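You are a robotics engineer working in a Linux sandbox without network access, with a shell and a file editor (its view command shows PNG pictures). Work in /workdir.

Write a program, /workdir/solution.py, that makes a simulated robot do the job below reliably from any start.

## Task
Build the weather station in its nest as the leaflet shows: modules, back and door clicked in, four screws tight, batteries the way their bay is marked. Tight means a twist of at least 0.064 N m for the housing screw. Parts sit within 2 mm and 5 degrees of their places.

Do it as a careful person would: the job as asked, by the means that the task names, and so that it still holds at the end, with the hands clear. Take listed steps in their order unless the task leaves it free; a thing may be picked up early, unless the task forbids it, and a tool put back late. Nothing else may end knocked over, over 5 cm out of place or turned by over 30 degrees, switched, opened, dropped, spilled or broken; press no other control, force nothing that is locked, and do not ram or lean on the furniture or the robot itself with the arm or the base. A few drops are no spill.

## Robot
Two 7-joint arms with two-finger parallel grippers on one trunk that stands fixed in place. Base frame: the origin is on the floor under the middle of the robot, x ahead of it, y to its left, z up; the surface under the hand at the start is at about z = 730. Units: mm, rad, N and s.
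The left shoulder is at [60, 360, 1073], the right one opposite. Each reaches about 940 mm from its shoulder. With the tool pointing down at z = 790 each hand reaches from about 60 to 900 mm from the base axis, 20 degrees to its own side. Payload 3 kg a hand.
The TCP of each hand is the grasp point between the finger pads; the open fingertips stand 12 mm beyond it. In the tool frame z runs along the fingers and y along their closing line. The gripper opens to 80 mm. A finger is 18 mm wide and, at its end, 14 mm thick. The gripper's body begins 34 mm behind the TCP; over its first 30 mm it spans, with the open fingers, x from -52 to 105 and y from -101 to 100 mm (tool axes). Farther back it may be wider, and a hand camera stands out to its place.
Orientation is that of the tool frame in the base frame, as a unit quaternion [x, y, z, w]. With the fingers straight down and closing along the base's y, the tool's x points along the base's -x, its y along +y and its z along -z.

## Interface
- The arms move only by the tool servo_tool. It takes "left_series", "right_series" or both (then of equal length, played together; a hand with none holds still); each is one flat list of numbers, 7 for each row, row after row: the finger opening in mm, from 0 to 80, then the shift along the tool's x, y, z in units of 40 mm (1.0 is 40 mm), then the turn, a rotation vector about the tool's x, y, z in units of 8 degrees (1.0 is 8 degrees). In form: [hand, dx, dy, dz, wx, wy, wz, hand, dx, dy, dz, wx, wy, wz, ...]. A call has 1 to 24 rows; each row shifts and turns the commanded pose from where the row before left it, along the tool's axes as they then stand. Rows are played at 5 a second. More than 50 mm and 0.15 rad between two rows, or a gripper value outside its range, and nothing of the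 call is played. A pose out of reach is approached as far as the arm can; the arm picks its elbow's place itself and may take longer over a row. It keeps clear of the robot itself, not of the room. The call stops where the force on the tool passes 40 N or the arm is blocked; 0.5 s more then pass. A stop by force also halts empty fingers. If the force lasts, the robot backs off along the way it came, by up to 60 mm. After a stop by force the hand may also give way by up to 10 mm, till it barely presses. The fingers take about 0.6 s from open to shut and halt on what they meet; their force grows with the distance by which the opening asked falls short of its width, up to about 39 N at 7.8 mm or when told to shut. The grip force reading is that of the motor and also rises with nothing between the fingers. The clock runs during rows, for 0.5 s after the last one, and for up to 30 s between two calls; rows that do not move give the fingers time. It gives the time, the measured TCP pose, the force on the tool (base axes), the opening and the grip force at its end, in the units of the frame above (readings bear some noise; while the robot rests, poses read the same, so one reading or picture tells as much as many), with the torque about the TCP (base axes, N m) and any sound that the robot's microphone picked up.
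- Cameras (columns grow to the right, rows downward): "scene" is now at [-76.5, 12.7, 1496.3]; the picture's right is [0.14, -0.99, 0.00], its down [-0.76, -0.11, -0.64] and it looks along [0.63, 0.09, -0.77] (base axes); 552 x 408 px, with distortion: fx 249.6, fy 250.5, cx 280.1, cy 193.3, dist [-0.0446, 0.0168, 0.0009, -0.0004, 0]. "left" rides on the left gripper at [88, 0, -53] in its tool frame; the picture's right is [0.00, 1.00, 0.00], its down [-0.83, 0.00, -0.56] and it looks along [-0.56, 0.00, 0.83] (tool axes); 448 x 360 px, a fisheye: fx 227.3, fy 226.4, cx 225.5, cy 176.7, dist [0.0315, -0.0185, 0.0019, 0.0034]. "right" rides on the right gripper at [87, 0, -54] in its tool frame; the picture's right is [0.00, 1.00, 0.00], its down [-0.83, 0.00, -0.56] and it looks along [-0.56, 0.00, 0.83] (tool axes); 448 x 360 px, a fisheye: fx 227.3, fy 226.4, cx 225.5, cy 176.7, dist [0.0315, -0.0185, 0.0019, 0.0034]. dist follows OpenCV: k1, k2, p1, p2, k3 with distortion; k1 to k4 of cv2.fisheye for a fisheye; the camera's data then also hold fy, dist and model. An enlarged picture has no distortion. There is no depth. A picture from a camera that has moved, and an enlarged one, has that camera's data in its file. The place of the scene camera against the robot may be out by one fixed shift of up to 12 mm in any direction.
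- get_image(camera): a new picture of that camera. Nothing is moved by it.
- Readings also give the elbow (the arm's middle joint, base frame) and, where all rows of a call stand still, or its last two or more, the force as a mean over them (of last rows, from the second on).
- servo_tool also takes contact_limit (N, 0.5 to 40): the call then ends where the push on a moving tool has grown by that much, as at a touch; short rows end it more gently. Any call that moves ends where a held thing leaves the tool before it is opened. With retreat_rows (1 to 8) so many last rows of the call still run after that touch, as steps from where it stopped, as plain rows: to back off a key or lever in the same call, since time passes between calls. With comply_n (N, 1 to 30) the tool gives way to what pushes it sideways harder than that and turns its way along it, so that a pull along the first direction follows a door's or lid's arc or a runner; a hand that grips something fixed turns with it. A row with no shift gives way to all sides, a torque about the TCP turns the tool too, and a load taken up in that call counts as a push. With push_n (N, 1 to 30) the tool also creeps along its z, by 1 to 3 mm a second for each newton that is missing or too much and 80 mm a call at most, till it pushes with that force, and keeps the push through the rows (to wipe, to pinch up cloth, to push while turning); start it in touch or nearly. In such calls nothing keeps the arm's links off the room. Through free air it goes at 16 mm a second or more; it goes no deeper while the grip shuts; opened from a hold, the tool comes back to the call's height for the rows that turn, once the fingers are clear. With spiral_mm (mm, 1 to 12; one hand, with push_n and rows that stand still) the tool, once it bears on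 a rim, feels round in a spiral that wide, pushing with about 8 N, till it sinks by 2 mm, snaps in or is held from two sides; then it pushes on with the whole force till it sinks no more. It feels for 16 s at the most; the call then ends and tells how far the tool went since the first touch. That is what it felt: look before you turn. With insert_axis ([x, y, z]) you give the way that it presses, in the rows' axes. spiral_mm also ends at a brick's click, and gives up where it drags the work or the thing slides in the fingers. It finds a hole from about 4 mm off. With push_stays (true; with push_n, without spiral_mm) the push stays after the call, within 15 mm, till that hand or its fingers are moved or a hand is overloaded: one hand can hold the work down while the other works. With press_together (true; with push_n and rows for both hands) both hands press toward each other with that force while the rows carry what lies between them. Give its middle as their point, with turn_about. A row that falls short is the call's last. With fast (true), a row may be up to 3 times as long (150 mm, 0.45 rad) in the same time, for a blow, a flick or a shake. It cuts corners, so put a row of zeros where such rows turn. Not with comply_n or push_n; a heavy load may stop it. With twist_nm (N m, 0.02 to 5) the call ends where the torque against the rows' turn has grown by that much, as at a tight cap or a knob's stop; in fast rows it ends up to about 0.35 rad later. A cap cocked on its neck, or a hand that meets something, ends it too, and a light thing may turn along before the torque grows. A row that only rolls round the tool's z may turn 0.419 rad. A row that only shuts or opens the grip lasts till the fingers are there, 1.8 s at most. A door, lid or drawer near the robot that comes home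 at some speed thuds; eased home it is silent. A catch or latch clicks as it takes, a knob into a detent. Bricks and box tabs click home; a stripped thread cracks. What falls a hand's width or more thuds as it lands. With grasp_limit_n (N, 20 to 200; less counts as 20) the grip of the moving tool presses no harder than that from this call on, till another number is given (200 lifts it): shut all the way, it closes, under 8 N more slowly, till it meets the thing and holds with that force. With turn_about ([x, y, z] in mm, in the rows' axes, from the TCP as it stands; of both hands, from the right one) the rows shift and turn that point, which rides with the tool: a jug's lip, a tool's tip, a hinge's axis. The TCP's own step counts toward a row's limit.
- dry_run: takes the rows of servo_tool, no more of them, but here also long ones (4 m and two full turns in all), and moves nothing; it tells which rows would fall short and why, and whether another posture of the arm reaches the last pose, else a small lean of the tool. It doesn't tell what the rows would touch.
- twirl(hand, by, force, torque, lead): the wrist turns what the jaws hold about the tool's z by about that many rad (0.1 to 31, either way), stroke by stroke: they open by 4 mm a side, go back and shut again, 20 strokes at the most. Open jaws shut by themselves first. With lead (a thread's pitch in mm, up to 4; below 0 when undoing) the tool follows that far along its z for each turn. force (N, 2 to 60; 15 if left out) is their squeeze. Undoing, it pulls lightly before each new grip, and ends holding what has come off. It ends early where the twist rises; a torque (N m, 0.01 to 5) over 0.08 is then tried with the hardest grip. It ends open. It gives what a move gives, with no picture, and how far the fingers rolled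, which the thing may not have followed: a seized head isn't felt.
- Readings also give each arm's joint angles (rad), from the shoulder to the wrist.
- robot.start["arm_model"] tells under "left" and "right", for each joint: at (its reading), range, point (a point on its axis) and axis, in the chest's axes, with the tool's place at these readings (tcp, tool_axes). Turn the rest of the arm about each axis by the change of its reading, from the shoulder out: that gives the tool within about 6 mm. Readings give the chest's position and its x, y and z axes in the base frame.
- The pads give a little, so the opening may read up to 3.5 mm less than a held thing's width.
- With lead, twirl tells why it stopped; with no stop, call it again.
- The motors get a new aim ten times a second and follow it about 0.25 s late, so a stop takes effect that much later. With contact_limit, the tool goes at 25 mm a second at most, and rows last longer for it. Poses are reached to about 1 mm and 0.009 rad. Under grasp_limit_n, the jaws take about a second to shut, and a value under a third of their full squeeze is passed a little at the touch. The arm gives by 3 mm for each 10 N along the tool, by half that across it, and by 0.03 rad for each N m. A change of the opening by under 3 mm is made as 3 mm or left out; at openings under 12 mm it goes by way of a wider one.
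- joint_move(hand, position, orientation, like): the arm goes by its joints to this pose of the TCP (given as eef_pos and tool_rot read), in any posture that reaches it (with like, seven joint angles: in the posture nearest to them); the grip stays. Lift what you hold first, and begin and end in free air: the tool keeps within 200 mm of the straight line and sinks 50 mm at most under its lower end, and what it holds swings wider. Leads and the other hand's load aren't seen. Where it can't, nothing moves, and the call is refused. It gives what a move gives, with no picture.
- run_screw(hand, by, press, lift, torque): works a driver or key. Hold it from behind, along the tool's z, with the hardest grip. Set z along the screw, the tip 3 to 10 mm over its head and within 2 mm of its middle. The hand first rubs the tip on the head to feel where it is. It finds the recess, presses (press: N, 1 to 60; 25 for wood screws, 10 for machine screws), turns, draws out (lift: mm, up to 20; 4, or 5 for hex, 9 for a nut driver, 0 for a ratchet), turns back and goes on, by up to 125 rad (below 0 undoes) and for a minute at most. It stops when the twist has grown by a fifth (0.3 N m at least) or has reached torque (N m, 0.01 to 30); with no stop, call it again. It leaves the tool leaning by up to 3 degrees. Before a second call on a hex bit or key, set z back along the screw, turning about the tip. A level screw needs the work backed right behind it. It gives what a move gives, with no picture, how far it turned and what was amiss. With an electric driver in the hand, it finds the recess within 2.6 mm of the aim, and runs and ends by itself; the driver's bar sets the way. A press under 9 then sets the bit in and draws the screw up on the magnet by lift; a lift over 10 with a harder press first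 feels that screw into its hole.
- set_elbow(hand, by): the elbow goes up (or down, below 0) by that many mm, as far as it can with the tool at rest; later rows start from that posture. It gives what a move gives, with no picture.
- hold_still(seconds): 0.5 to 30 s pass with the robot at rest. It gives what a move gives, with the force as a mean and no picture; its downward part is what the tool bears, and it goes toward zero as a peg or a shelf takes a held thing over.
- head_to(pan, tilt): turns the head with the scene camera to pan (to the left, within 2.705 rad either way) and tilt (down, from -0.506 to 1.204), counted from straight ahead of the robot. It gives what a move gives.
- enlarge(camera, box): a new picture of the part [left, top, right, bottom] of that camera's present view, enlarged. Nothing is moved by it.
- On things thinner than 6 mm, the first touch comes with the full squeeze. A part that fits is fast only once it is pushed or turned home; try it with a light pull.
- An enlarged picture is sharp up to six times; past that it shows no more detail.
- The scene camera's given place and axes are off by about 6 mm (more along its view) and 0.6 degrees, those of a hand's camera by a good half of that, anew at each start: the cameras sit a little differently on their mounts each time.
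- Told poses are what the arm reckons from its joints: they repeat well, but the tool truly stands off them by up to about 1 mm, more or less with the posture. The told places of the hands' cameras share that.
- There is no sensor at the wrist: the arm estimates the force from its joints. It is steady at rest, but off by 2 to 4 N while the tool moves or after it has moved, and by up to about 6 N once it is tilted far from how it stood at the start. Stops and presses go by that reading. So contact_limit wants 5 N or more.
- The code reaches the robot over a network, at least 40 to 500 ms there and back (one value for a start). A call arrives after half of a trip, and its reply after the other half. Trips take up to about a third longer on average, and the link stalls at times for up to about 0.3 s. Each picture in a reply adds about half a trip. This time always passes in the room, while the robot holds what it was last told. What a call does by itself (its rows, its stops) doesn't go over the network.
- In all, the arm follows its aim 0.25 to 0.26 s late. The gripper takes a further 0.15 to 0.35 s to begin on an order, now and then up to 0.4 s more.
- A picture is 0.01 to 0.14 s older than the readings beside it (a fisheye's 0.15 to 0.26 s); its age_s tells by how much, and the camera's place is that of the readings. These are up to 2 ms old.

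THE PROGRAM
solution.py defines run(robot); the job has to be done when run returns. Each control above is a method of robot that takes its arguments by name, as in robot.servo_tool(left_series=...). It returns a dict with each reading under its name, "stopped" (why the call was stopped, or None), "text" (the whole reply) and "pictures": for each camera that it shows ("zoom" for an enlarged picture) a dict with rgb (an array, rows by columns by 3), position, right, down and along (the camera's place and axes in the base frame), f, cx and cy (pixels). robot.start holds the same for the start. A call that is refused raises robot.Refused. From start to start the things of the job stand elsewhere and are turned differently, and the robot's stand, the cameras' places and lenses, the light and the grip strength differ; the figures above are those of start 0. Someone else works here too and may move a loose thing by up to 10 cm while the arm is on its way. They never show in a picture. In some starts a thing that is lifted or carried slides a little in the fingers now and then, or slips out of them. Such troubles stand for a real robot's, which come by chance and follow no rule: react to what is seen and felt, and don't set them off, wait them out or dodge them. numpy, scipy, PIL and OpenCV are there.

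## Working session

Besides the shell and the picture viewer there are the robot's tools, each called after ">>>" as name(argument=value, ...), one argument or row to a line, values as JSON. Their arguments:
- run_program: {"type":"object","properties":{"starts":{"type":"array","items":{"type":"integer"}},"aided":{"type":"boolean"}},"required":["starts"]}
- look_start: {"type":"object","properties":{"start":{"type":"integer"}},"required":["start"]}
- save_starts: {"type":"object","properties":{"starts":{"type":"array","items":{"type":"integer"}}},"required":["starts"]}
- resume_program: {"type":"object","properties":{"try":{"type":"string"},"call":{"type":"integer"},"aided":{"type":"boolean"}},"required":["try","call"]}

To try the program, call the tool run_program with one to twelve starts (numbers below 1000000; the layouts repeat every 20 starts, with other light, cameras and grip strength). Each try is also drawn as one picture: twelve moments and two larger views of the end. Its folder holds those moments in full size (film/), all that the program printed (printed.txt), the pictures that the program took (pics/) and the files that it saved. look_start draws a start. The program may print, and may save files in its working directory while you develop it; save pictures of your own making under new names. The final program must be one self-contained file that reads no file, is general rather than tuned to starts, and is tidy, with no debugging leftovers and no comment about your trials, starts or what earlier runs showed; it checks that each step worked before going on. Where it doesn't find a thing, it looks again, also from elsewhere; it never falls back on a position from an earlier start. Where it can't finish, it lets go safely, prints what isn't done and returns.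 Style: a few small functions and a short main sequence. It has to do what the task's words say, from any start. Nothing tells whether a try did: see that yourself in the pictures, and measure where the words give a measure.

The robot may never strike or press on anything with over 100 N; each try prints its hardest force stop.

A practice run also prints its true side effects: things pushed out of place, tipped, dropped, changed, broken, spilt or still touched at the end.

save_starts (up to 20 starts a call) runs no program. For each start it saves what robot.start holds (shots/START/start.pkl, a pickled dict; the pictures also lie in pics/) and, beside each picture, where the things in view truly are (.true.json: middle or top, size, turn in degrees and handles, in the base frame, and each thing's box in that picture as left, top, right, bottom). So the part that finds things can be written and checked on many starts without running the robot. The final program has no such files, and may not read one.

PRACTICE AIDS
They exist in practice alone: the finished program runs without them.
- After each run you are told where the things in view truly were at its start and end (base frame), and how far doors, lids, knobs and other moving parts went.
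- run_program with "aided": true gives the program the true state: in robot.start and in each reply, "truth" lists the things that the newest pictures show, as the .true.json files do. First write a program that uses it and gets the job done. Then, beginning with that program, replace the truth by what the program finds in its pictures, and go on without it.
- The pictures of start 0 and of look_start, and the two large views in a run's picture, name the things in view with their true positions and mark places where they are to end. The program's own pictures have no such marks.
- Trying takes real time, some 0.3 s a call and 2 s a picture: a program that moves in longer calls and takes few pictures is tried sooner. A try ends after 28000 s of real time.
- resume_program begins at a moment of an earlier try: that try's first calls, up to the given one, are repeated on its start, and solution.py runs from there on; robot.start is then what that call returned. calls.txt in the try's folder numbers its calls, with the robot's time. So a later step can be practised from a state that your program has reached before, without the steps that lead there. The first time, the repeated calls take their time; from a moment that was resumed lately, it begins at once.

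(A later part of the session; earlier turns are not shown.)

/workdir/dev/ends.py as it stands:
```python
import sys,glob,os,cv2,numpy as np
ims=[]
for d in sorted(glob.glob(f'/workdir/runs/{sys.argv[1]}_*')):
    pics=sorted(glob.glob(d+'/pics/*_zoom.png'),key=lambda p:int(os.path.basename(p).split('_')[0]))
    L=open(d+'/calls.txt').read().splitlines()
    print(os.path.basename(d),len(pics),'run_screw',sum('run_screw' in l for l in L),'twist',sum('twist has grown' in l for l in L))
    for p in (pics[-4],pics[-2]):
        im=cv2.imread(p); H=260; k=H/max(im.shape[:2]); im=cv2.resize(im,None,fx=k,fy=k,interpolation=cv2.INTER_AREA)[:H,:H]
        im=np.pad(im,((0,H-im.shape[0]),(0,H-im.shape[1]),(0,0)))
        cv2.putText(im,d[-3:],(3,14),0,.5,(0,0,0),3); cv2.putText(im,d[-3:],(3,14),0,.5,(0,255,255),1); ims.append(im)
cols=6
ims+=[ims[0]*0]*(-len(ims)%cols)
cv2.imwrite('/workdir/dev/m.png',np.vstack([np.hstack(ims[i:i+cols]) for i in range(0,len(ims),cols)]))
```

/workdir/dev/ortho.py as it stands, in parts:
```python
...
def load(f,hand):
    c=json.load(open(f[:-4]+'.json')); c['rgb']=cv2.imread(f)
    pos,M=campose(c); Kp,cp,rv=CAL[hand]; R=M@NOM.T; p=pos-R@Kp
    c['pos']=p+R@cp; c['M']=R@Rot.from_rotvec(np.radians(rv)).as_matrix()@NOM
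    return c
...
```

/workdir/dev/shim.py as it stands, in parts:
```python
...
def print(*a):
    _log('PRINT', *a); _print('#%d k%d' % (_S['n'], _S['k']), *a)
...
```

View /workdir/dev/m.png

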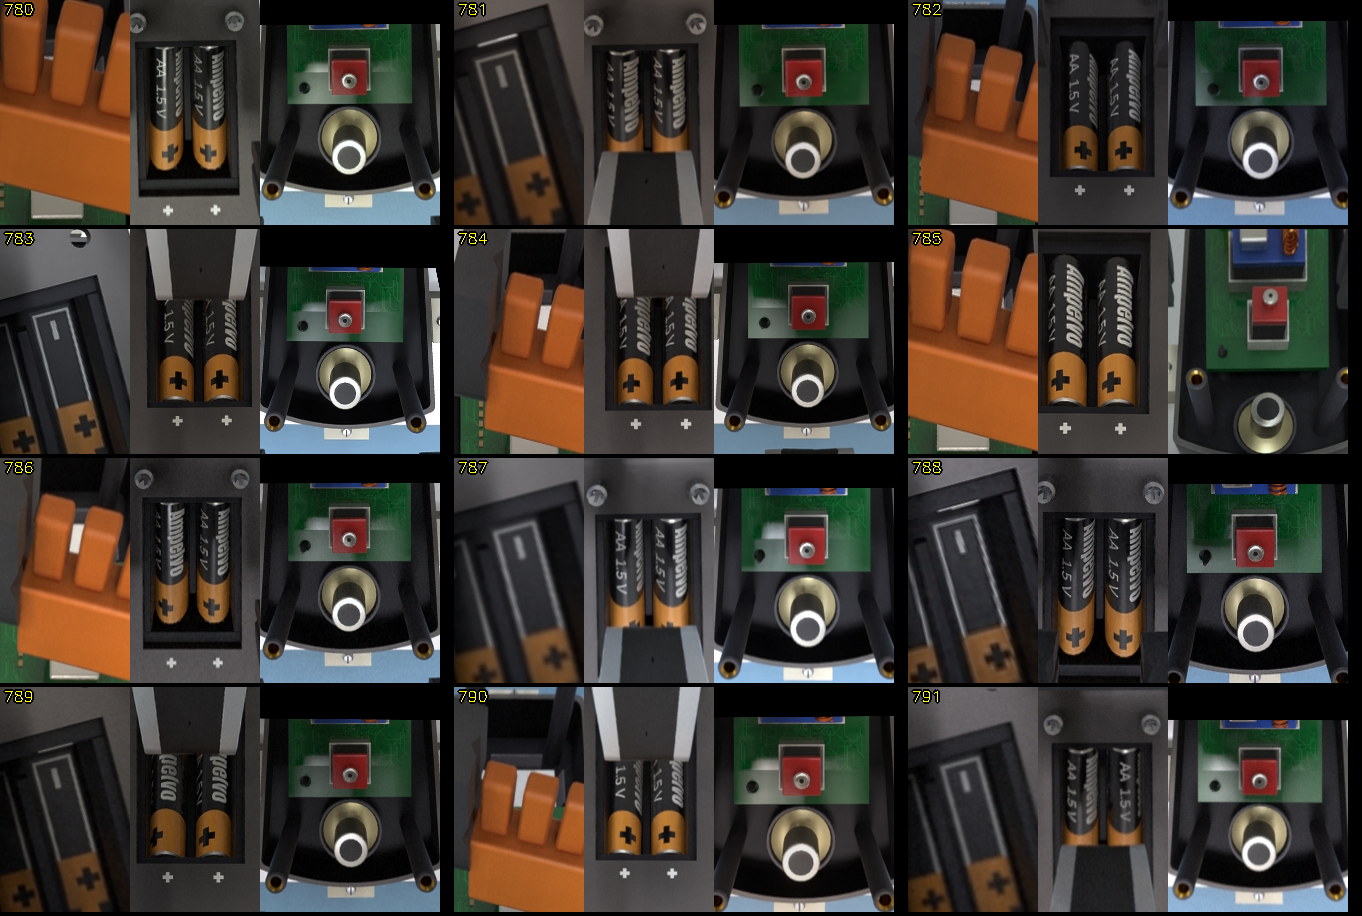

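```bash
cd /workdir && rm -rf runs/073_*/pics runs/074_*/pics && cmp solution.py dev/final_v2.py
```

```text
(no output)
```

>>> run_program(
  starts=[792,793,794,795,796,797,798,799,802,804,806,811],
)

```text
start 792: the program ran to its end; ended at 3049 s after 1804 calls; force stops 0; side effects: none; picture: runs/077_start792/film.png
truly, at the start (base frame, mm): display glass middle [416.0, 300.0, 747.0], turned -90.0 degrees; backlight panel middle [500.0, 300.0, 747.0], turned -90.0 degrees; speaker middle [498.0, -314.0, 745.0], turned 173.0 degrees; main board middle [618.0, -245.0, 752.0], turned -90.0 degrees; key block middle [551.0, -313.0, 749.0], turned 80.0 degrees; radio module middle [469.0, -155.0, 745.0], turned -98.0 degrees; pressure module middle [657.0, -76.0, 744.0], turned -27.0 degrees; station back housing middle [618.0, 305.0, 750.0], turned -90.0 degrees; housing screw middle [420.0, -45.0, 741.0], turned -8.0 degrees; housing screw middle [418.0, 117.0, 750.0], turned -90.0 degrees; housing screw middle [429.0, 15.0, 741.0], turned 26.0 degrees; housing screw middle [439.0, -94.0, 741.0], turned 67.0 degrees; battery door middle [433.0, -210.0, 749.0], turned -90.0 degrees; black and copper battery middle [355.0, -372.0, 745.0], turned -173.0 degrees; black and copper battery middle [623.0, -97.0, 745.0], turned 103.0 degrees; circuit board rest middle [618.0, -245.0, 742.0], turned -90.0 degrees
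truly, at the end (base frame, mm): display glass middle [519.0, 40.0, 750.0], turned -90.0 degrees; backlight panel middle [519.0, 40.0, 753.0], turned -90.0 degrees; speaker middle [519.0, -72.0, 756.0], turned 119.0 degrees; main board middle [519.0, 22.0, 763.0], turned -90.0 degrees; key block middle [519.0, 23.0, 770.0], turned 90.0 degrees; radio module middle [519.0, -6.0, 766.0], turned -90.0 degrees; pressure module middle [519.0, -34.0, 765.0], turned 91.0 degrees; station back housing middle [519.0, 25.0, 768.0], turned -90.0 degrees; housing screw middle [547.0, -71.0, 776.0], turned 116.0 degrees; housing screw middle [501.0, 131.0, 776.0], turned -95.0 degrees; housing screw middle [491.0, -71.0, 776.0], turned 29.0 degrees; housing screw middle [537.0, 131.0, 776.0], turned 18.0 degrees; battery door middle [519.0, 92.0, 781.0], turned -90.0 degrees; black and copper battery middle [528.0, 92.0, 771.0], turned -89.0 degrees; black and copper battery middle [510.0, 92.0, 770.0], turned -90.0 degrees; battery cradle middle [423.0, -315.0, 742.0], turned -90.0 degrees
Trying again: the fingers have no room at the screw.
Trying again: the screw does not go in.
Trying again: the screw is not fast in its seat.
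The weather station is built.

start 793: the program ran to its end; ended at 2617 s after 1465 calls; force stops 0; side effects: none; picture: runs/077_start793/film.png
truly, at the start (base frame, mm): display glass middle [466.0, 400.0, 747.0], turned -90.0 degrees; backlight panel middle [550.0, 400.0, 747.0], turned -90.0 degrees; speaker middle [564.0, -251.0, 745.0], turned 79.0 degrees; main board middle [668.0, -145.0, 752.0], turned -90.0 degrees; key block middle [547.0, -175.0, 749.0], turned 135.0 degrees; radio module middle [519.0, -297.0, 742.0], turned 132.0 degrees; pressure module middle [396.0, -207.0, 744.0], turned 173.0 degrees; station back housing middle [668.0, 405.0, 750.0], turned -90.0 degrees; housing screw middle [468.0, 251.0, 750.0], turned -90.0 degrees; housing screw middle [484.0, 103.0, 741.0], turned -123.0 degrees; housing screw middle [477.0, 59.0, 741.0], turned -79.0 degrees; housing screw middle [468.0, 149.0, 750.0], turned -90.0 degrees; battery door middle [483.0, -110.0, 749.0], turned -90.0 degrees; black and copper battery middle [415.0, -147.0, 745.0], turned 102.0 degrees; black and copper battery middle [594.0, -126.0, 745.0], turned 161.0 degrees; station front housing middle [568.0, 125.0, 761.0], turned -90.0 degrees
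truly, at the end (base frame, mm): display glass middle [568.0, 139.0, 750.0], turned -90.0 degrees; backlight panel middle [568.0, 140.0, 753.0], turned -90.0 degrees; speaker middle [568.0, 27.0, 756.0], turned 24.0 degrees; main board middle [568.0, 121.0, 763.0], turned -90.0 degrees; key block middle [568.0, 122.0, 770.0], turned 90.0 degrees; radio module middle [568.0, 93.0, 766.0], turned -90.0 degrees; pressure module middle [568.0, 65.0, 765.0], turned 179.0 degrees; station back housing middle [568.0, 124.0, 768.0], turned -90.0 degrees; housing screw middle [586.0, 230.0, 776.0], turned -128.0 degrees; housing screw middle [550.0, 230.0, 776.0], turned -50.0 degrees; battery door middle [568.0, 191.0, 781.0], turned -90.0 degrees; black and copper battery middle [577.0, 191.0, 770.0], turned -90.0 degrees; black and copper battery middle [559.0, 191.0, 770.0], turned -89.0 degrees; glass rest middle [508.0, 400.0, 742.0], turned -90.0 degrees; shield roof middle [645.0, 598.0, 738.0], turned -90.0 degrees; blue plug middle [624.0, -350.0, 736.0], turned 0.0 degrees
The weather station is built.

start 794: the program ran to its end; ended at 2666 s after 1559 calls; force stops 0; side effects: none; picture: runs/077_start794/film.png
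truly, at the start (base frame, mm): display glass middle [466.0, 300.0, 747.0], turned -90.0 degrees; backlight panel middle [550.0, 300.0, 747.0], turned -90.0 degrees; speaker middle [573.0, -335.0, 745.0], turned -90.0 degrees; main board middle [668.0, -245.0, 752.0], turned -90.0 degrees; key block middle [573.0, -275.0, 749.0], turned -90.0 degrees; radio module middle [471.0, -149.0, 745.0], turned -119.0 degrees; pressure module middle [403.0, -221.0, 744.0], turned -116.0 degrees; station back housing middle [668.0, 305.0, 750.0], turned -90.0 degrees; housing screw middle [468.0, 151.0, 750.0], turned -90.0 degrees; housing screw middle [491.0, 94.0, 741.0], turned 144.0 degrees; housing screw middle [460.0, -3.0, 741.0], turned -171.0 degrees; housing screw middle [468.0, 49.0, 750.0], turned -90.0 degrees; battery door middle [483.0, -210.0, 749.0], turned -90.0 degrees; black and copper battery middle [370.0, -275.0, 745.0], turned 85.0 degrees; black and copper battery middle [403.0, -361.0, 745.0], turned -13.0 degrees; screw rack middle [468.0, 100.0, 743.0], turned 0.0 degrees
truly, at the end (base frame, mm): display glass middle [568.0, 40.0, 750.0], turned -90.0 degrees; backlight panel middle [568.0, 40.0, 753.0], turned -90.0 degrees; speaker middle [569.0, -72.0, 756.0], turned -147.0 degrees; main board middle [568.0, 22.0, 763.0], turned -90.0 degrees; key block middle [568.0, 23.0, 770.0], turned -90.0 degrees; radio module middle [568.0, -6.0, 766.0], turned -89.0 degrees; pressure module middle [568.0, -34.0, 765.0], turned -90.0 degrees; station back housing middle [568.0, 25.0, 768.0], turned -90.0 degrees; housing screw middle [586.0, 131.0, 776.0], turned -99.0 degrees; housing screw middle [550.0, 131.0, 776.0], turned 135.0 degrees;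 battery door middle [568.0, 92.0, 781.0], turned -90.0 degrees; black and copper battery middle [577.0, 92.0, 770.0], turned -90.0 degrees; black and copper battery middle [559.0, 92.0, 771.0], turned -90.0 degrees; battery cradle middle [473.0, -315.0, 742.0], turned -90.0 degrees; glass rest middle [508.0, 300.0, 742.0], turned -90.0 degrees; blue plug middle [624.0, -450.0, 736.0], turned 0.0 degrees
The weather station is built.

start 795: the program ran to its end; ended at 2376 s after 1611 calls; force stops 0; side effects: none; picture: runs/077_start795/film.png
truly, at the start (base frame, mm): display glass middle [566.0, 300.0, 747.0], turned -90.0 degrees; backlight panel middle [650.0, 300.0, 747.0], turned -90.0 degrees; speaker middle [673.0, -335.0, 745.0], turned -90.0 degrees; main board middle [768.0, -245.0, 752.0], turned -90.0 degrees; key block middle [636.0, -296.0, 749.0], turned 171.0 degrees; radio module middle [607.0, -375.0, 745.0], turned 125.0 degrees; pressure module middle [499.0, -188.0, 744.0], turned -148.0 degrees; station back housing middle [794.0, 277.0, 750.0], turned -91.0 degrees; housing screw middle [590.0, 16.0, 741.0], turned -53.0 degrees; battery door middle [583.0, -210.0, 749.0], turned -90.0 degrees; black and copper battery middle [694.0, -181.0, 745.0], turned 5.0 degrees; black and copper battery middle [657.0, -415.0, 737.0], turned -23.0 degrees; battery cradle middle [573.0, -315.0, 742.0], turned -90.0 degrees; cover rest middle [583.0, -210.0, 742.0], turned -90.0 degrees; glass rest middle [608.0, 300.0, 742.0], turned -90.0 degrees; blue plug middle [724.0, -450.0, 736.0], turned 0.0 degrees
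truly, at the end (base frame, mm): display glass middle [667.0, 40.0, 750.0], turned -90.0 degrees; backlight panel middle [667.0, 40.0, 753.0], turned -90.0 degrees; speaker middle [667.0, -72.0, 756.0], turned -152.0 degrees; main board middle [667.0, 22.0, 763.0], turned -90.0 degrees; key block middle [667.0, 23.0, 770.0], turned -90.0 degrees; radio module middle [667.0, -6.0, 766.0], turned -90.0 degrees; pressure module middle [667.0, -34.0, 765.0], turned -89.0 degrees; station back housing middle [667.0, 25.0, 768.0], turned -90.0 degrees; housing screw middle [686.0, 131.0, 776.0], turned -32.0 degrees; housing screw middle [650.0, 131.0, 776.0], turned -101.0 degrees; battery door middle [668.0, 92.0, 781.0], turned -90.0 degrees; black and copper battery middle [659.0, 92.0, 770.0], turned -90.0 degrees; black and copper battery middle [677.0, 92.0, 770.0], turned -91.0 degrees; battery cradle middle [573.0, -315.0, 742.0], turned -90.0 degrees; glass rest middle [608.0, 300.0, 742.0], turned -90.0 degrees; blue plug middle [724.0, -450.0, 736.0], turned 0.0 degrees
Trying again: the back does not go in.
Trying again: the back is not fast in its seat.
The weather station is built.

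start 796: the program ran to its end; ended at 2566 s after 1558 calls; force stops 0; side effects: none; picture: runs/077_start796/film.png
truly, at the start (base frame, mm): display glass middle [466.0, 250.0, 747.0], turned -90.0 degrees; backlight panel middle [550.0, 250.0, 747.0], turned -90.0 degrees; speaker middle [597.0, -380.0, 745.0], turned -175.0 degrees; main board middle [668.0, -295.0, 752.0], turned -90.0 degrees; key block middle [573.0, -325.0, 749.0], turned -90.0 degrees; radio module middle [722.0, -115.0, 745.0], turned 0.0 degrees; pressure module middle [673.0, -52.0, 744.0], turned -39.0 degrees; station back housing middle [668.0, 255.0, 750.0], turned -90.0 degrees; housing screw middle [492.0, 92.0, 741.0], turned 128.0 degrees; housing screw middle [483.0, -65.0, 741.0], turned -43.0 degrees; housing screw middle [475.0, -97.0, 741.0], turned 106.0 degrees; housing screw middle [454.0, -70.0, 741.0], turned 161.0 degrees; battery door middle [483.0, -260.0, 749.0], turned -90.0 degrees; black and copper battery middle [621.0, -433.0, 745.0], turned 49.0 degrees; black and copper battery middle [584.0, -236.0, 745.0], turned -55.0 degrees; circuit board rest middle [668.0, -295.0, 742.0], turned -90.0 degrees
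truly, at the end (base frame, mm): display glass middle [567.0, -10.0, 750.0], turned -90.0 degrees; backlight panel middle [567.0, -10.0, 753.0], turned -90.0 degrees; speaker middle [567.0, -122.0, 756.0], turned 98.0 degrees; main board middle [567.0, -28.0, 763.0], turned -90.0 degrees; key block middle [567.0, -27.0, 770.0], turned -90.0 degrees; radio module middle [567.0, -56.0, 766.0], turned -91.0 degrees; pressure module middle [567.0, -84.0, 765.0], turned 90.0 degrees; station back housing middle [567.0, -25.0, 768.0], turned -90.0 degrees; housing screw middle [586.0, 81.0, 776.0], turned 82.0 degrees; housing screw middle [539.0, -121.0, 776.0], turned 82.0 degrees; housing screw middle [595.0, -121.0, 776.0], turned 105.0 degrees; housing screw middle [550.0, 81.0, 776.0], turned -47.0 degrees; battery door middle [567.0, 42.0, 781.0], turned -90.0 degrees; black and copper battery middle [558.0, 42.0, 771.0], turned -90.0 degrees; black and copper battery middle [577.0, 42.0, 770.0], turned -90.0 degrees; battery cradle middle [473.0, -365.0, 742.0], turned -90.0 degrees
The weather station is built.

start 797: the program ran to its end; ended at 3196 s after 1844 calls; force stops 0; side effects: none; picture: runs/077_start797/film.png
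truly, at the start (base frame, mm): display glass middle [516.0, 400.0, 747.0], turned -90.0 degrees; backlight panel middle [600.0, 400.0, 747.0], turned -90.0 degrees; speaker middle [623.0, -235.0, 745.0], turned -90.0 degrees; main board middle [718.0, -145.0, 752.0], turned -90.0 degrees; key block middle [603.0, -191.0, 749.0], turned -126.0 degrees; radio module middle [724.0, 158.0, 745.0], turned 54.0 degrees; pressure module middle [547.0, -29.0, 744.0], turned -121.0 degrees; station back housing middle [718.0, 405.0, 750.0], turned -90.0 degrees; housing screw middle [516.0, 54.0, 741.0], turned -67.0 degrees; housing screw middle [544.0, 207.0, 741.0], turned -92.0 degrees; housing screw middle [518.0, 183.0, 750.0], turned -90.0 degrees; housing screw middle [538.0, 59.0, 741.0], turned 81.0 degrees; battery door middle [533.0, -110.0, 749.0], turned -90.0 degrees; black and copper battery middle [466.0, -246.0, 745.0], turned 132.0 degrees; black and copper battery middle [465.0, -142.0, 745.0], turned 109.0 degrees; battery cradle middle [523.0, -215.0, 742.0], turned -90.0 degrees
truly, at the end (base frame, mm): display glass middle [617.0, 139.0, 750.0], turned -90.0 degrees; backlight panel middle [617.0, 139.0, 753.0], turned -90.0 degrees; speaker middle [617.0, 27.0, 756.0], turned -157.0 degrees; main board middle [617.0, 121.0, 763.0], turned -90.0 degrees; key block middle [617.0, 123.0, 770.0], turned -90.0 degrees; radio module middle [617.0, 93.0, 766.0], turned -89.0 degrees; pressure module middle [617.0, 65.0, 765.0], turned -90.0 degrees; station back housing middle [617.0, 124.0, 768.0], turned -90.0 degrees; housing screw middle [635.0, 230.0, 776.0], turned -109.0 degrees; housing screw middle [599.0, 230.0, 776.0], turned -115.0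 degrees; battery door middle [617.0, 191.0, 781.0], turned -90.0 degrees; black and copper battery middle [608.0, 191.0, 771.0], turned -90.0 degrees; black and copper battery middle [626.0, 191.0, 770.0], turned -91.0 degrees; glass rest middle [558.0, 400.0, 742.0], turned -90.0 degrees; shield roof middle [695.0, 598.0, 738.0], turned -90.0 degrees; battery cradle middle [523.0, -215.0, 742.0], turned -90.0 degrees
Trying again: the fingers have no room at the screw.
Trying again: the left hand was stopped: stopped in row 4 (left hand): the held thing left the tool; the commanded pose is now the measured one.
Trying again: the left hand was stopped: stopped in row 4 (left hand): the held thing left the tool; the commanded pose is now the measured one.
Trying again: the station is not back in its place.
The weather station is built.

start 798: the program ran to its end; ended at 2962 s after 1701 calls; force stops 0; side effects: none; picture: runs/077_start798/film.png
truly, at the start (base frame, mm): display glass middle [566.0, 400.0, 747.0], turned -90.0 degrees; backlight panel middle [650.0, 400.0, 747.0], turned -90.0 degrees; speaker middle [664.0, -239.0, 745.0], turned 85.0 degrees; main board middle [768.0, -145.0, 752.0], turned -90.0 degrees; key block middle [673.0, -175.0, 749.0], turned -90.0 degrees; radio module middle [785.0, 50.0, 745.0], turned -94.0 degrees; pressure module middle [702.0, -107.0, 744.0], turned 115.0 degrees; station back housing middle [768.0, 405.0, 750.0], turned -90.0 degrees; housing screw middle [571.0, 33.0, 741.0], turned -129.0 degrees; battery door middle [583.0, -110.0, 749.0], turned -90.0 degrees; black and copper battery middle [633.0, -315.0, 737.0], turned 164.0 degrees; black and copper battery middle [558.0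, -313.0, 737.0], turned -135.0 degrees; screw rack middle [568.0, 200.0, 743.0], turned 0.0 degrees; glass rest middle [608.0, 400.0, 742.0], turned -90.0 degrees; station front housing middle [668.0, 125.0, 761.0], turned -90.0 degrees; assembly nest middle [668.0, 125.0, 746.0], turned -90.0 degrees
truly, at the end (base frame, mm): display glass middle [668.0, 139.0, 750.0], turned -90.0 degrees; backlight panel middle [668.0, 138.0, 753.0], turned -90.0 degrees; speaker middle [668.0, 27.0, 756.0], turned 14.0 degrees; main board middle [668.0, 120.0, 763.0], turned -90.0 degrees; key block middle [667.0, 121.0, 770.0], turned -90.0 degrees; radio module middle [668.0, 92.0, 766.0], turned -89.0 degrees; pressure module middle [668.0, 64.0, 765.0], turned -180.0 degrees; station back housing middle [668.0, 124.0, 768.0], turned -90.0 degrees; housing screw middle [686.0, 230.0, 776.0], turned -148.0 degrees; housing screw middle [640.0, 28.0, 776.0], turned -122.0 degrees; housing screw middle [650.0, 230.0, 776.0], turned -113.0 degrees; battery door middle [668.0, 191.0, 781.0], turned -90.0 degrees; black and copper battery middle [659.0, 191.0, 770.0], turned -90.0 degrees; black and copper battery middle [677.0, 191.0, 770.0], turned -89.0 degrees; glass rest middle [608.0, 400.0, 742.0], turned -90.0 degrees; battery cradle middle [573.0, -215.0, 742.0], turned -90.0 degrees
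Trying again: the fingers have no room at the screw.
Trying again: the screwdriver has slid in the fingers.
The weather station is built.

start 799: the program ran to its end; ended at 2488 s after 1605 calls; force stops 0; side effects: none; picture: runs/077_start799/film.png
truly, at the start (base frame, mm): display glass middle [516.0, 250.0, 747.0], turned -90.0 degrees; backlight panel middle [600.0, 250.0, 747.0], turned -90.0 degrees; speaker middle [623.0, -385.0, 745.0], turned -90.0 degrees; main board middle [718.0, -295.0, 752.0], turned -90.0 degrees; key block middle [594.0, -324.0, 749.0], turned -148.0 degrees; radio module middle [763.0, 64.0, 745.0], turned -79.0 degrees; pressure module middle [423.0, -405.0, 744.0], turned 159.0 degrees; station back housing middle [718.0, 255.0, 750.0], turned -90.0 degrees; housing screw middle [521.0, -131.0, 741.0], turned 28.0 degrees; battery door middle [533.0, -260.0, 749.0], turned -90.0 degrees; black and copper battery middle [743.0, -182.0, 745.0], turned 78.0 degrees; black and copper battery middle [458.0, -279.0, 745.0], turned 31.0 degrees; screw rack middle [518.0, 50.0, 743.0], turned 0.0 degrees; station front housing middle [618.0, -25.0, 761.0], turned -90.0 degrees; assembly nest middle [618.0, -25.0, 746.0], turned -90.0 degrees; light blue kit board middle [598.0, -25.0, 734.0], turned -90.0 degrees
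truly, at the end (base frame, mm): display glass middle [618.0, -11.0, 750.0], turned -90.0 degrees; backlight panel middle [618.0, -11.0, 753.0], turned -90.0 degrees; speaker middle [618.0, -122.0, 756.0], turned -172.0 degrees; main board middle [618.0, -28.0, 763.0], turned -90.0 degrees; key block middle [618.0, -28.0, 770.0], turned -90.0 degrees; radio module middle [618.0, -56.0, 766.0], turned -90.0 degrees; pressure module middle [618.0, -84.0, 765.0], turned -90.0 degrees; station back housing middle [618.0, -26.0, 768.0], turned -90.0 degrees; housing screw middle [600.0, 80.0, 776.0], turned -113.0 degrees; housing screw middle [590.0, -122.0, 776.0], turned 122.0 degrees; housing screw middle [636.0, 80.0, 776.0], turned 180.0 degrees; battery door middle [618.0, 41.0, 781.0], turned -90.0 degrees; black and copper battery middle [609.0, 41.0, 770.0], turned -89.0 degrees; black and copper battery middle [627.0, 41.0, 771.0], turned -90.0 degrees; battery cradle middle [523.0, -365.0, 742.0], turned -90.0 degrees; blue plug middle [674.0, -500.0, 736.0], turned 0.0 degrees
Trying again: the right hand was stopped: stopped in row 10 (right hand): the held thing left the tool; the commanded pose is now the measured one.
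Trying again: the fingers have no room at the screw.
The weather station is built.

start 802: the program ran to its end; ended at 2920 s after 1762 calls; force stops 0; side effects: none; picture: runs/077_start802/film.png
truly, at the start (base frame, mm): display glass middle [416.0, 300.0, 747.0], turned -90.0 degrees; backlight panel middle [500.0, 300.0, 747.0], turned -90.0 degrees; speaker middle [506.0, -340.0, 745.0], turned 28.0 degrees; main board middle [618.0, -245.0, 752.0], turned -90.0 degrees; key block middle [531.0, -260.0, 749.0], turned -80.0 degrees; radio module middle [406.0, -400.0, 741.0], turned 6.0 degrees; pressure module middle [374.0, -392.0, 737.0], turned -179.0 degrees; station back housing middle [670.0, 335.0, 747.0], turned 8.0 degrees; housing screw middle [436.0, -50.0, 741.0], turned 97.0 degrees; housing screw middle [418.0, 117.0, 750.0], turned -90.0 degrees; housing screw middle [442.0, 31.0, 741.0], turned 162.0 degrees; housing screw middle [411.0, -52.0, 741.0], turned -157.0 degrees; battery door middle [433.0, -210.0, 749.0], turned -90.0 degrees; black and copper battery middle [665.0, -108.0, 745.0], turned 3.0 degrees; black and copper battery middle [355.0, -204.0, 745.0], turned -46.0 degrees; station front housing middle [518.0, 25.0, 761.0], turned -90.0 degrees
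truly, at the end (base frame, mm): display glass middle [518.0, 40.0, 750.0], turned -90.0 degrees; backlight panel middle [518.0, 40.0, 753.0], turned -90.0 degrees; speaker middle [517.0, -72.0, 756.0], turned -30.0 degrees; main board middle [518.0, 22.0, 763.0], turned -90.0 degrees; key block middle [518.0, 23.0, 770.0], turned -90.0 degrees; radio module middle [518.0, -6.0, 766.0], turned -90.0 degrees; station back housing middle [518.0, 25.0, 768.0], turned -90.0 degrees; housing screw middle [537.0, 131.0, 776.0], turned -46.0 degrees; housing screw middle [545.0, -71.0, 776.0], turned -85.0 degrees; housing screw middle [489.0, -71.0, 776.0], turned 92.0 degrees; housing screw middle [501.0, 131.0, 776.0], turned -97.0 degrees; battery door middle [518.0, 92.0, 781.0], turned -90.0 degrees; black and copper battery middle [527.0, 92.0, 770.0], turned -90.0 degrees; black and copper battery middle [509.0, 92.0, 770.0], turned -91.0 degrees; battery cradle middle [423.0, -315.0, 742.0], turned -90.0 degrees; blue plug middle [574.0, -450.0, 736.0], turned 0.0 degrees
Trying again: the fingers have no room at the screw.
Trying again: the screwdriver has slid in the fingers.
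The weather station is built.

start 804: the program ran to its end; ended at 2924 s after 1784 calls; force stops 0; side effects: none; picture: runs/077_start804/film.png
truly, at the start (base frame, mm): display glass middle [566.0, 250.0, 747.0], turned -90.0 degrees; backlight panel middle [650.0, 250.0, 747.0], turned -90.0 degrees; speaker middle [673.0, -385.0, 745.0], turned -90.0 degrees; main board middle [768.0, -295.0, 752.0], turned -90.0 degrees; key block middle [644.0, -337.0, 749.0], turned -179.0 degrees; radio module middle [799.0, -1.0, 745.0], turned -24.0 degrees; pressure module middle [781.0, -404.0, 744.0], turned 37.0 degrees; station back housing middle [768.0, 255.0, 750.0], turned -90.0 degrees; housing screw middle [575.0, -119.0, 741.0], turned 160.0 degrees; housing screw middle [556.0, -32.0, 741.0], turned -139.0 degrees; housing screw middle [554.0, -55.0, 741.0], turned 147.0 degrees; battery door middle [583.0, -260.0, 749.0], turned -90.0 degrees; black and copper battery middle [706.0, -259.0, 745.0], turned 107.0 degrees; black and copper battery middle [584.0, -423.0, 745.0], turned 148.0 degrees; screw rack middle [568.0, 50.0, 743.0], turned 0.0 degrees; battery cradle middle [573.0, -365.0, 742.0], turned -90.0 degrees
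truly, at the end (base frame, mm): display glass middle [668.0, -9.0, 750.0], turned -90.0 degrees; backlight panel middle [668.0, -9.0, 753.0], turned -90.0 degrees; speaker middle [668.0, -122.0, 756.0], turned 178.0 degrees; main board middle [668.0, -27.0, 763.0], turned -90.0 degrees; key block middle [668.0, -27.0, 770.0], turned 90.0 degrees; radio module middle [668.0, -55.0, 766.0], turned -90.0 degrees; pressure module middle [668.0, -83.0, 765.0], turned 0.0 degrees; station back housing middle [668.0, -25.0, 768.0], turned -90.0 degrees; housing screw middle [696.0, -121.0, 776.0], turned 93.0 degrees; housing screw middle [686.0, 81.0, 776.0], turned -23.0 degrees; housing screw middle [650.0, 81.0, 776.0], turned -81.0 degrees; battery door middle [668.0, 42.0, 781.0], turned -90.0 degrees; black and copper battery middle [677.0, 42.0, 771.0], turned -91.0 degrees; black and copper battery middle [659.0, 42.0, 770.0], turned -91.0 degrees; battery cradle middle [573.0, -365.0, 742.0], turned -90.0 degrees; cover rest middle [583.0, -260.0, 742.0], turned -90.0 degrees
Trying again: the fingers have no room at the screw.
Trying again: the screwdriver has slid in the fingers.
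The weather station is built.

start 806: the program ran to its end; ended at 2739 s after 1749 calls; force stops 0; side effects: none; picture: runs/077_start806/film.png
truly, at the start (base frame, mm): display glass middle [516.0, 250.0, 747.0], turned -90.0 degrees; backlight panel middle [600.0, 250.0, 747.0], turned -90.0 degrees; speaker middle [646.0, -362.0, 745.0], turned 107.0 degrees; main board middle [718.0, -295.0, 752.0], turned -90.0 degrees; key block middle [602.0, -357.0, 749.0], turned -32.0 degrees; radio module middle [785.0, -270.0, 743.0], turned 140.0 degrees; pressure module middle [430.0, -394.0, 744.0], turned 147.0 degrees; station back housing middle [718.0, 255.0, 750.0], turned -90.0 degrees; housing screw middle [518.0, 101.0, 750.0], turned -90.0 degrees; housing screw middle [509.0, -146.0, 741.0], turned 136.0 degrees; housing screw middle [535.0, -136.0, 741.0], turned -154.0 degrees; housing screw middle [507.0, -70.0, 741.0], turned -119.0 degrees; battery door middle [533.0, -260.0, 749.0], turned -90.0 degrees; black and copper battery middle [734.0, -152.0, 745.0], turned -158.0 degrees; black and copper battery middle [577.0, -465.0, 737.0], turned 128.0 degrees; battery cradle middle [523.0, -365.0, 742.0], turned -90.0 degrees
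truly, at the end (base frame, mm): display glass middle [618.0, -10.0, 750.0], turned -91.0 degrees; backlight panel middle [618.0, -10.0, 753.0], turned -91.0 degrees; speaker middle [617.0, -122.0, 756.0], turned 15.0 degrees; main board middle [618.0, -28.0, 763.0], turned -91.0 degrees; key block middle [618.0, -26.0, 770.0], turned 90.0 degrees; radio module middle [618.0, -56.0, 766.0], turned -90.0 degrees; pressure module middle [618.0, -84.0, 765.0], turned -91.0 degrees; station back housing middle [618.0, -25.0, 768.0], turned -90.0 degrees; housing screw middle [637.0, 81.0, 776.0], turned -77.0 degrees; housing screw middle [601.0, 81.0, 776.0], turned 144.0 degrees; battery door middle [618.0, 42.0, 781.0], turned -90.0 degrees; black and copper battery middle [609.0, 42.0, 770.0], turned -91.0 degrees; black and copper battery middle [628.0, 42.0, 770.0], turned -90.0 degrees; battery cradle middle [523.0, -365.0, 742.0], turned -90.0 degrees; blue plug middle [674.0, -500.0, 736.0], turned 0.0 degrees; spacer middle [684.0, 550.0, 743.0], turned -90.0 degrees
Trying again: the fingers have no room at the screw.
Trying again: the right hand was stopped: stopped in row 4 (right hand): the held thing left the tool; the commanded pose is now the measured one.
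The weather station is built.

start 811: the program ran to its end; ended at 2905 s after 1892 calls; force stops 0; side effects: none; picture: runs/077_start811/film.png
truly, at the start (base frame, mm): display glass middle [516.0, 350.0, 747.0], turned -90.0 degrees; backlight panel middle [600.0, 350.0, 747.0], turned -90.0 degrees; speaker middle [561.0, -217.0, 745.0], turned 8.0 degrees; main board middle [718.0, -195.0, 752.0], turned -90.0 degrees; key block middle [642.0, -266.0, 749.0], turned -128.0 degrees; radio module middle [443.0, -173.0, 745.0], turned 69.0 degrees; pressure module middle [531.0, -105.0, 744.0], turned -27.0 degrees; station back housing middle [718.0, 355.0, 750.0], turned -90.0 degrees; housing screw middle [535.0, 17.0, 741.0], turned -150.0 degrees; housing screw middle [543.0, 83.0, 741.0], turned -150.0 degrees; housing screw middle [517.0, 52.0, 741.0], turned 174.0 degrees; battery door middle [533.0, -160.0, 749.0], turned -90.0 degrees; black and copper battery middle [554.0, -349.0, 742.0], turned 61.0 degrees; black and copper battery middle [700.0, -307.0, 745.0], turned 67.0 degrees; screw rack middle [518.0, 150.0, 743.0], turned 0.0 degrees; cover rest middle [533.0, -160.0, 742.0], turned -90.0 degrees
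truly, at the end (base frame, mm): display glass middle [619.0, 89.0, 750.0], turned -90.0 degrees; backlight panel middle [619.0, 89.0, 753.0], turned -90.0 degrees; speaker middle [619.0, -22.0, 756.0], turned -42.0 degrees; main board middle [619.0, 71.0, 763.0], turned -90.0 degrees; key block middle [618.0, 72.0, 770.0], turned -90.0 degrees; radio module middle [619.0, 43.0, 766.0], turned -90.0 degrees; pressure module middle [619.0, 15.0, 765.0], turned 1.0 degrees; station back housing middle [618.0, 75.0, 768.0], turned -90.0 degrees; housing screw middle [637.0, 181.0, 776.0], turned -62.0 degrees; housing screw middle [601.0, 181.0, 776.0], turned -117.0 degrees; housing screw middle [590.0, -21.0, 776.0], turned 78.0 degrees; housing screw middle [646.0, -21.0, 776.0], turned 77.0 degrees; battery door middle [619.0, 142.0, 781.0], turned -90.0 degrees; black and copper battery middle [628.0, 142.0, 771.0], turned -90.0 degrees; black and copper battery middle [609.0, 142.0, 770.0], turned -90.0 degrees; glass rest middle [558.0, 350.0, 742.0], turned -90.0 degrees
Trying again: the right hand was stopped: stopped in row 4 (right hand): the held thing left the tool; the commanded pose is now the measured one.
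Trying again: the left hand was stopped: stopped in row 4 (left hand): the held thing left the tool; the commanded pose is now the measured one.
Trying again: the right hand was stopped: stopped in row 4 (right hand): the held thing left the tool; the commanded pose is now the measured one.
Trying again: the left hand was stopped: stopped in row 4 (left hand): the held thing left the tool; the commanded pose is now the measured one.
Trying again: the right hand was stopped: stopped in row 10 (right hand): the held thing left the tool; the commanded pose is now the measured one.
Trying again: the right hand was stopped: stopped in row 10 (right hand): the held thing left the tool; the commanded pose is now the measured one.
Trying again: the right hand was stopped: stopped in row 5 (right hand): the held thing left the tool; the commanded pose is now the measured one.
The weather station is built.
```

```bash
cd /workdir && python3 - <<'E'
import json
s=json.load(open('dev/stations.json'))
s.update({"12":[518,25],"13":[568,125],"14":[568,25],"15":[668,25],"16":[568,-25],"17":[618,125],"18":[668,125],"19":[618,-25]})
json.dump(s,open('dev/stations.json','w'))
E
python3 dev/ends.py 077 && cp dev/m.png dev/m1.png && python3 dev/ends2.py 077
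```

```text
077_start792 431 run_screw 7 twist 0
077_start793 420 run_screw 6 twist 0
077_start794 410 run_screw 4 twist 0
077_start795 409 run_screw 4 twist 0
077_start796 397 run_screw 4 twist 0
077_start797 455 run_screw 5 twist 0
077_start798 435 run_screw 6 twist 0
077_start799 438 run_screw 4 twist 0
077_start802 433 run_screw 6 twist 0
077_start804 436 run_screw 6 twist 0
077_start806 454 run_screw 4 twist 0
077_start811 477 run_screw 5 twist 0
```

View /workdir/dev/m1.png

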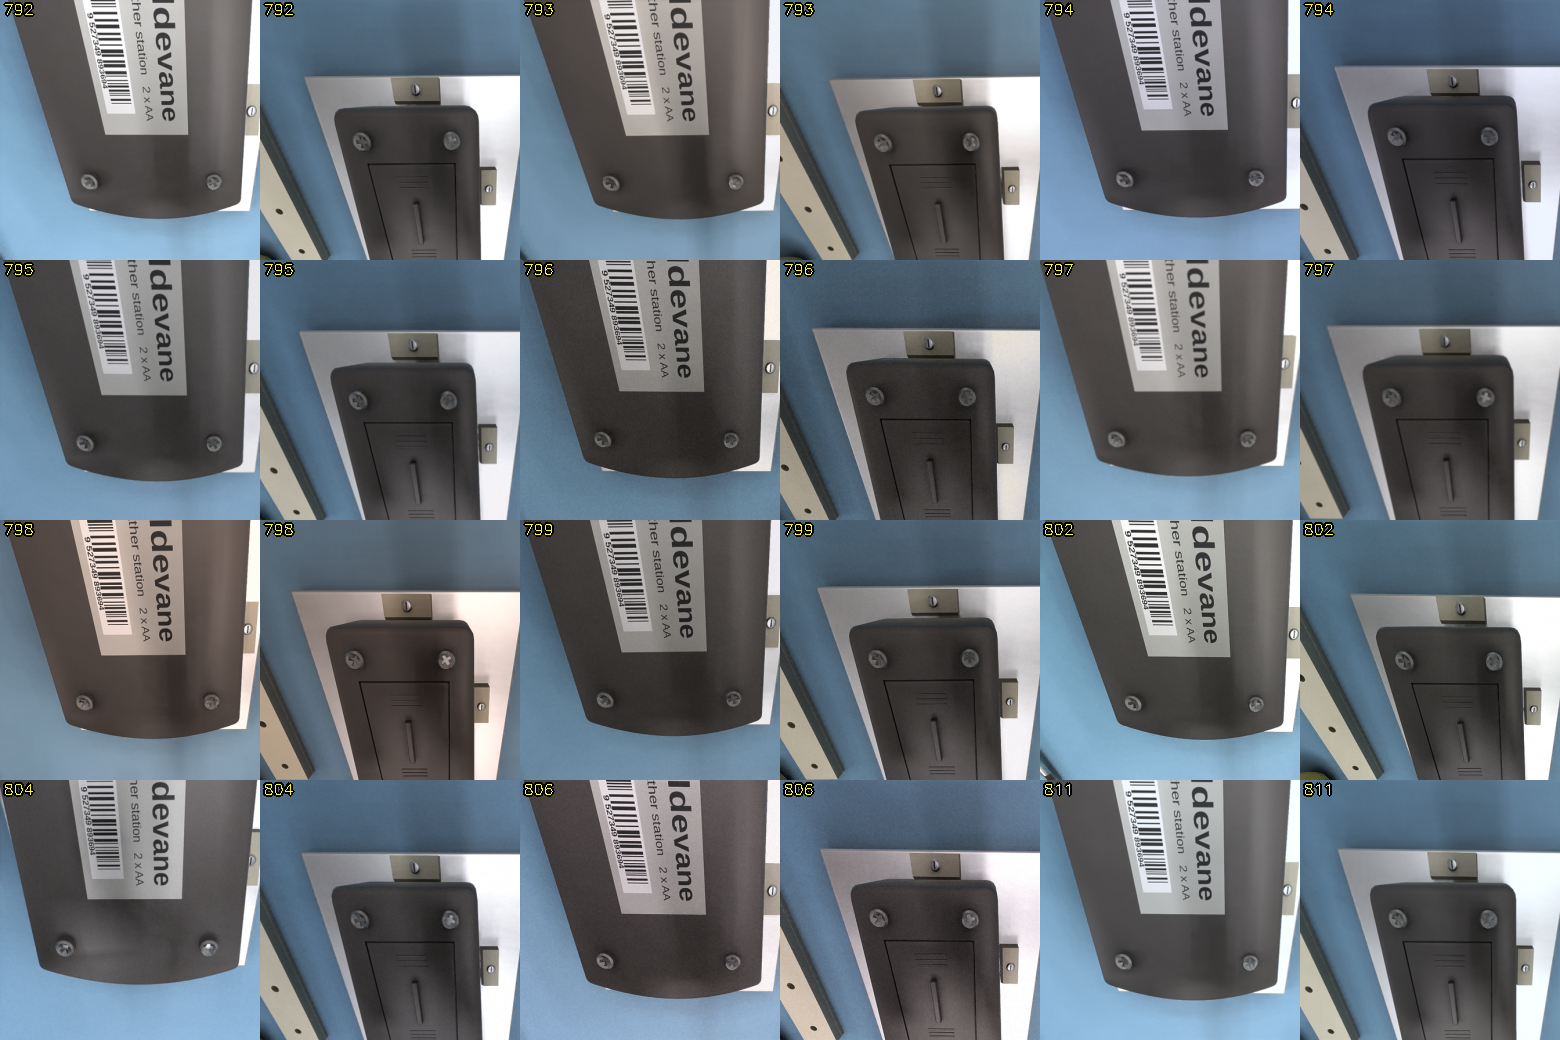

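View /workdir/dev/m.png

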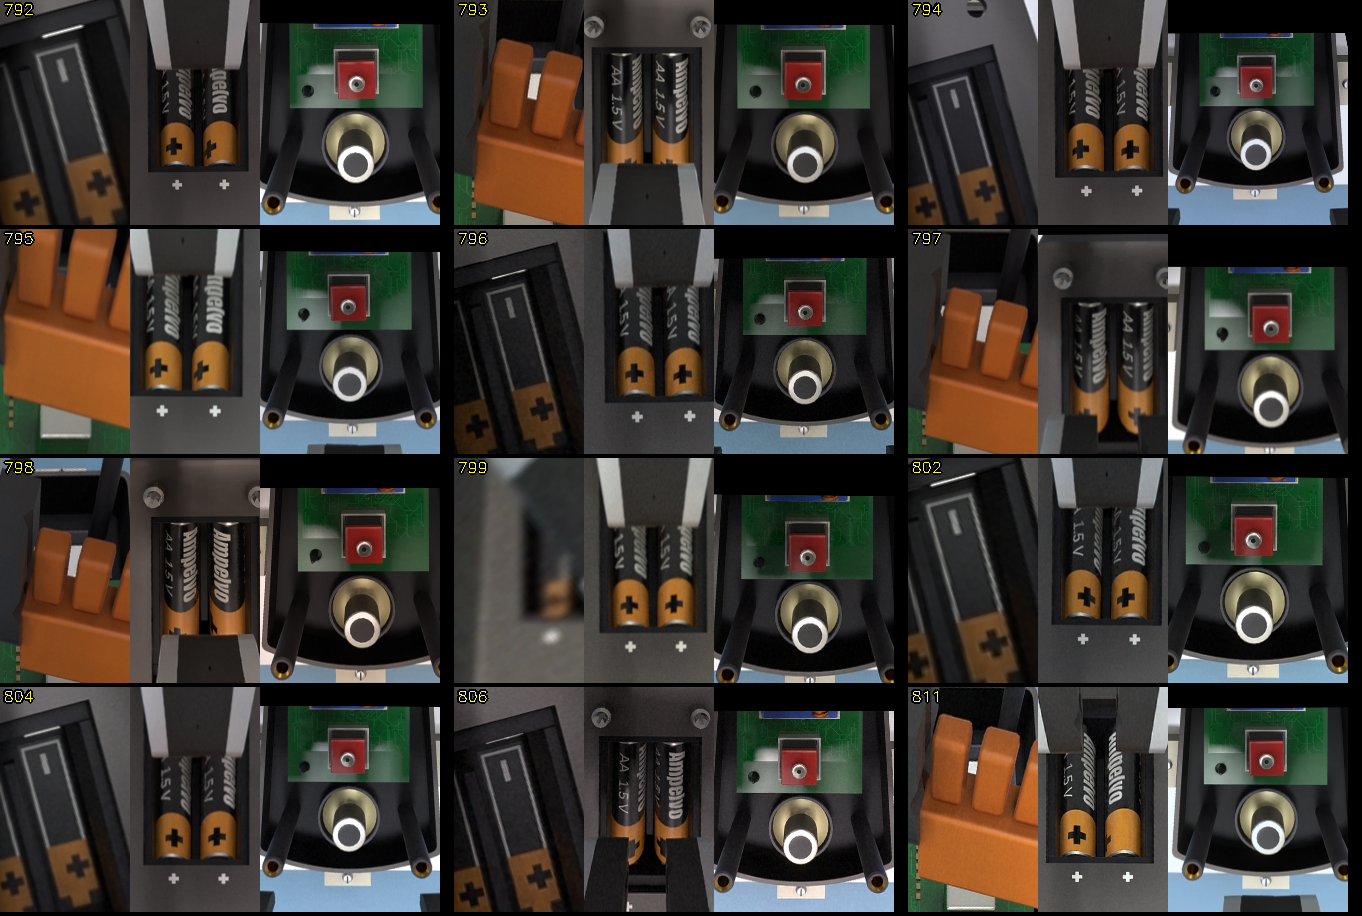

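```bash
cd /workdir && ls runs | tail -45 | head -25; ls start0 start0/pics shots | head -40; python3 - <<'E'
import json,glob
f=sorted(glob.glob('/workdir/shots/*/pics/*scene*.true.json'))[0]
t=json.load(open(f)); 
items=t if isinstance(t,list) else t.get('things',t)
for i in (items if isinstance(items,list) else items.items()): print(str(i)[:330])
E
```

```text
073_start748
073_start750
073_start751
073_start753
073_start754
073_start757
073_start758
073_start759
074_start760
074_start761
074_start762
074_start764
074_start766
074_start767
074_start769
074_start771
074_start772
074_start775
074_start776
074_start778
075_start771
076_start780
076_start781
076_start782
076_start783
shots:
0
1
10
11
12
13
14
15
16
17
18
19
2
3
4
5
501
504
506
510
6
7
8
9

start0:
pics

start0/pics:
000_left.json
000_left.png
000_right.json
000_right.png
000_scene.json
000_scene.png
{'name': 'display glass', 'centre': [466.0, 350.0, 747.0], 'size': [154.0, 50.0, 3.0], 'yaw': -90.0, 'tilt': 0, 'foot_top_z': [746.0, 749.0], 'box': [192, 198, 234, 211]}
{'name': 'backlight panel', 'centre': [550.0, 350.0, 747.0], 'size': [154.0, 50.0, 3.0], 'yaw': -90.0, 'tilt': 0, 'foot_top_z': [746.0, 749.0], 'box': [199, 182, 239, 195]}
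{'name': 'speaker', 'centre': [563.0, -278.0, 745.0], 'size': [26.0, 26.0, 14.0], 'yaw': -109.0, 'tilt': 0, 'foot_top_z': [738.0, 751.0], 'box': [374, 200, 381, 206]}
{'name': 'main board', 'centre': [668.0, -195.0, 752.0], 'size': [146.0, 55.0, 12.0], 'yaw': -90.0, 'tilt': 0, 'foot_top_z': [746.0, 758.0], 'box': [337, 173, 373, 187]}
{'name': 'key block', 'centre': [606.0, -220.0, 749.0], 'size': [12.0, 40.0, 21.0], 'yaw': 24.0, 'tilt': 0, 'foot_top_z': [738.0, 759.0], 'box': [356, 189, 367, 196]}
{'name': 'radio module', 'centre': [673.0, -63.0, 745.0], 'size': [18.0, 30.0, 14.0], 'yaw': -158.0, 'tilt': 0, 'foot_top_z': [738.0, 752.0], 'box': [319, 174, 327, 179]}
{'name': 'pressure module', 'centre': [626.0, -79.0, 744.0], 'size': [14.0, 14.0, 12.0], 'yaw': 35.0, 'tilt': 0, 'foot_top_z': [738.0, 750.0]}
{'name': 'station back housing', 'centre': [668.0, 355.0, 750.0], 'size': [235.0, 85.0, 24.0], 'yaw': -90.0, 'tilt': 0, 'foot_top_z': [738.0, 762.0], 'box': [197, 158, 253, 178]}
{'name': 'housing screw', 'centre': [461.0, -21.0, 741.0], 'size': [7.0, 7.0, 16.0], 'yaw': 53.0, 'tilt': 80, 'foot_top_z': [736.0, 746.0]}
{'name': 'housing screw', 'centre': [472.0, 28.0, 741.0], 'size': [7.0, 7.0, 16.0], 'yaw': 149.0, 'tilt': 80, 'foot_top_z': [736.0, 746.0]}
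{'name': 'housing screw', 'centre': [484.0, -34.0, 741.0], 'size': [7.0, 7.0, 16.0], 'yaw': 178.0, 'tilt': 80, 'foot_top_z': [736.0, 746.0]}
{'name': 'battery door', 'centre': [483.0, -160.0, 749.0], 'size': [59.0, 38.0, 6.0], 'yaw': -90.0, 'tilt': 0, 'foot_top_z': [746.0, 751.0], 'box': [339, 211, 356, 221]}
{'name': 'black and copper battery', 'centre': [477.0, -90.0, 745.0], 'size': [50.0, 14.0, 14.0], 'yaw': 123.0, 'tilt': 0, 'foot_top_z': [738.0, 752.0], 'box': [322, 211, 335, 219]}
{'name': 'black and copper battery', 'centre': [619.0, -320.0, 745.0], 'size': [50.0, 14.0, 14.0], 'yaw': 78.0, 'tilt': 0, 'foot_top_z': [738.0, 752.0], 'box': [380, 190, 394, 196]}
{'name': 'screw rack', 'centre': [468.0, 150.0, 743.0], 'size': [24.0, 128.0, 11.0], 'yaw': 0.0, 'tilt': 0, 'foot_top_z': [738.0, 749.0], 'box': [247, 205, 281, 216]}
{'name': 'glass rest', 'centre': [508.0, 350.0, 742.0], 'size': [98.0, 150.0, 8.0], 'yaw': -90.0, 'tilt': 0, 'foot_top_z': [738.0, 746.0], 'box': [197, 181, 233, 214]}
```

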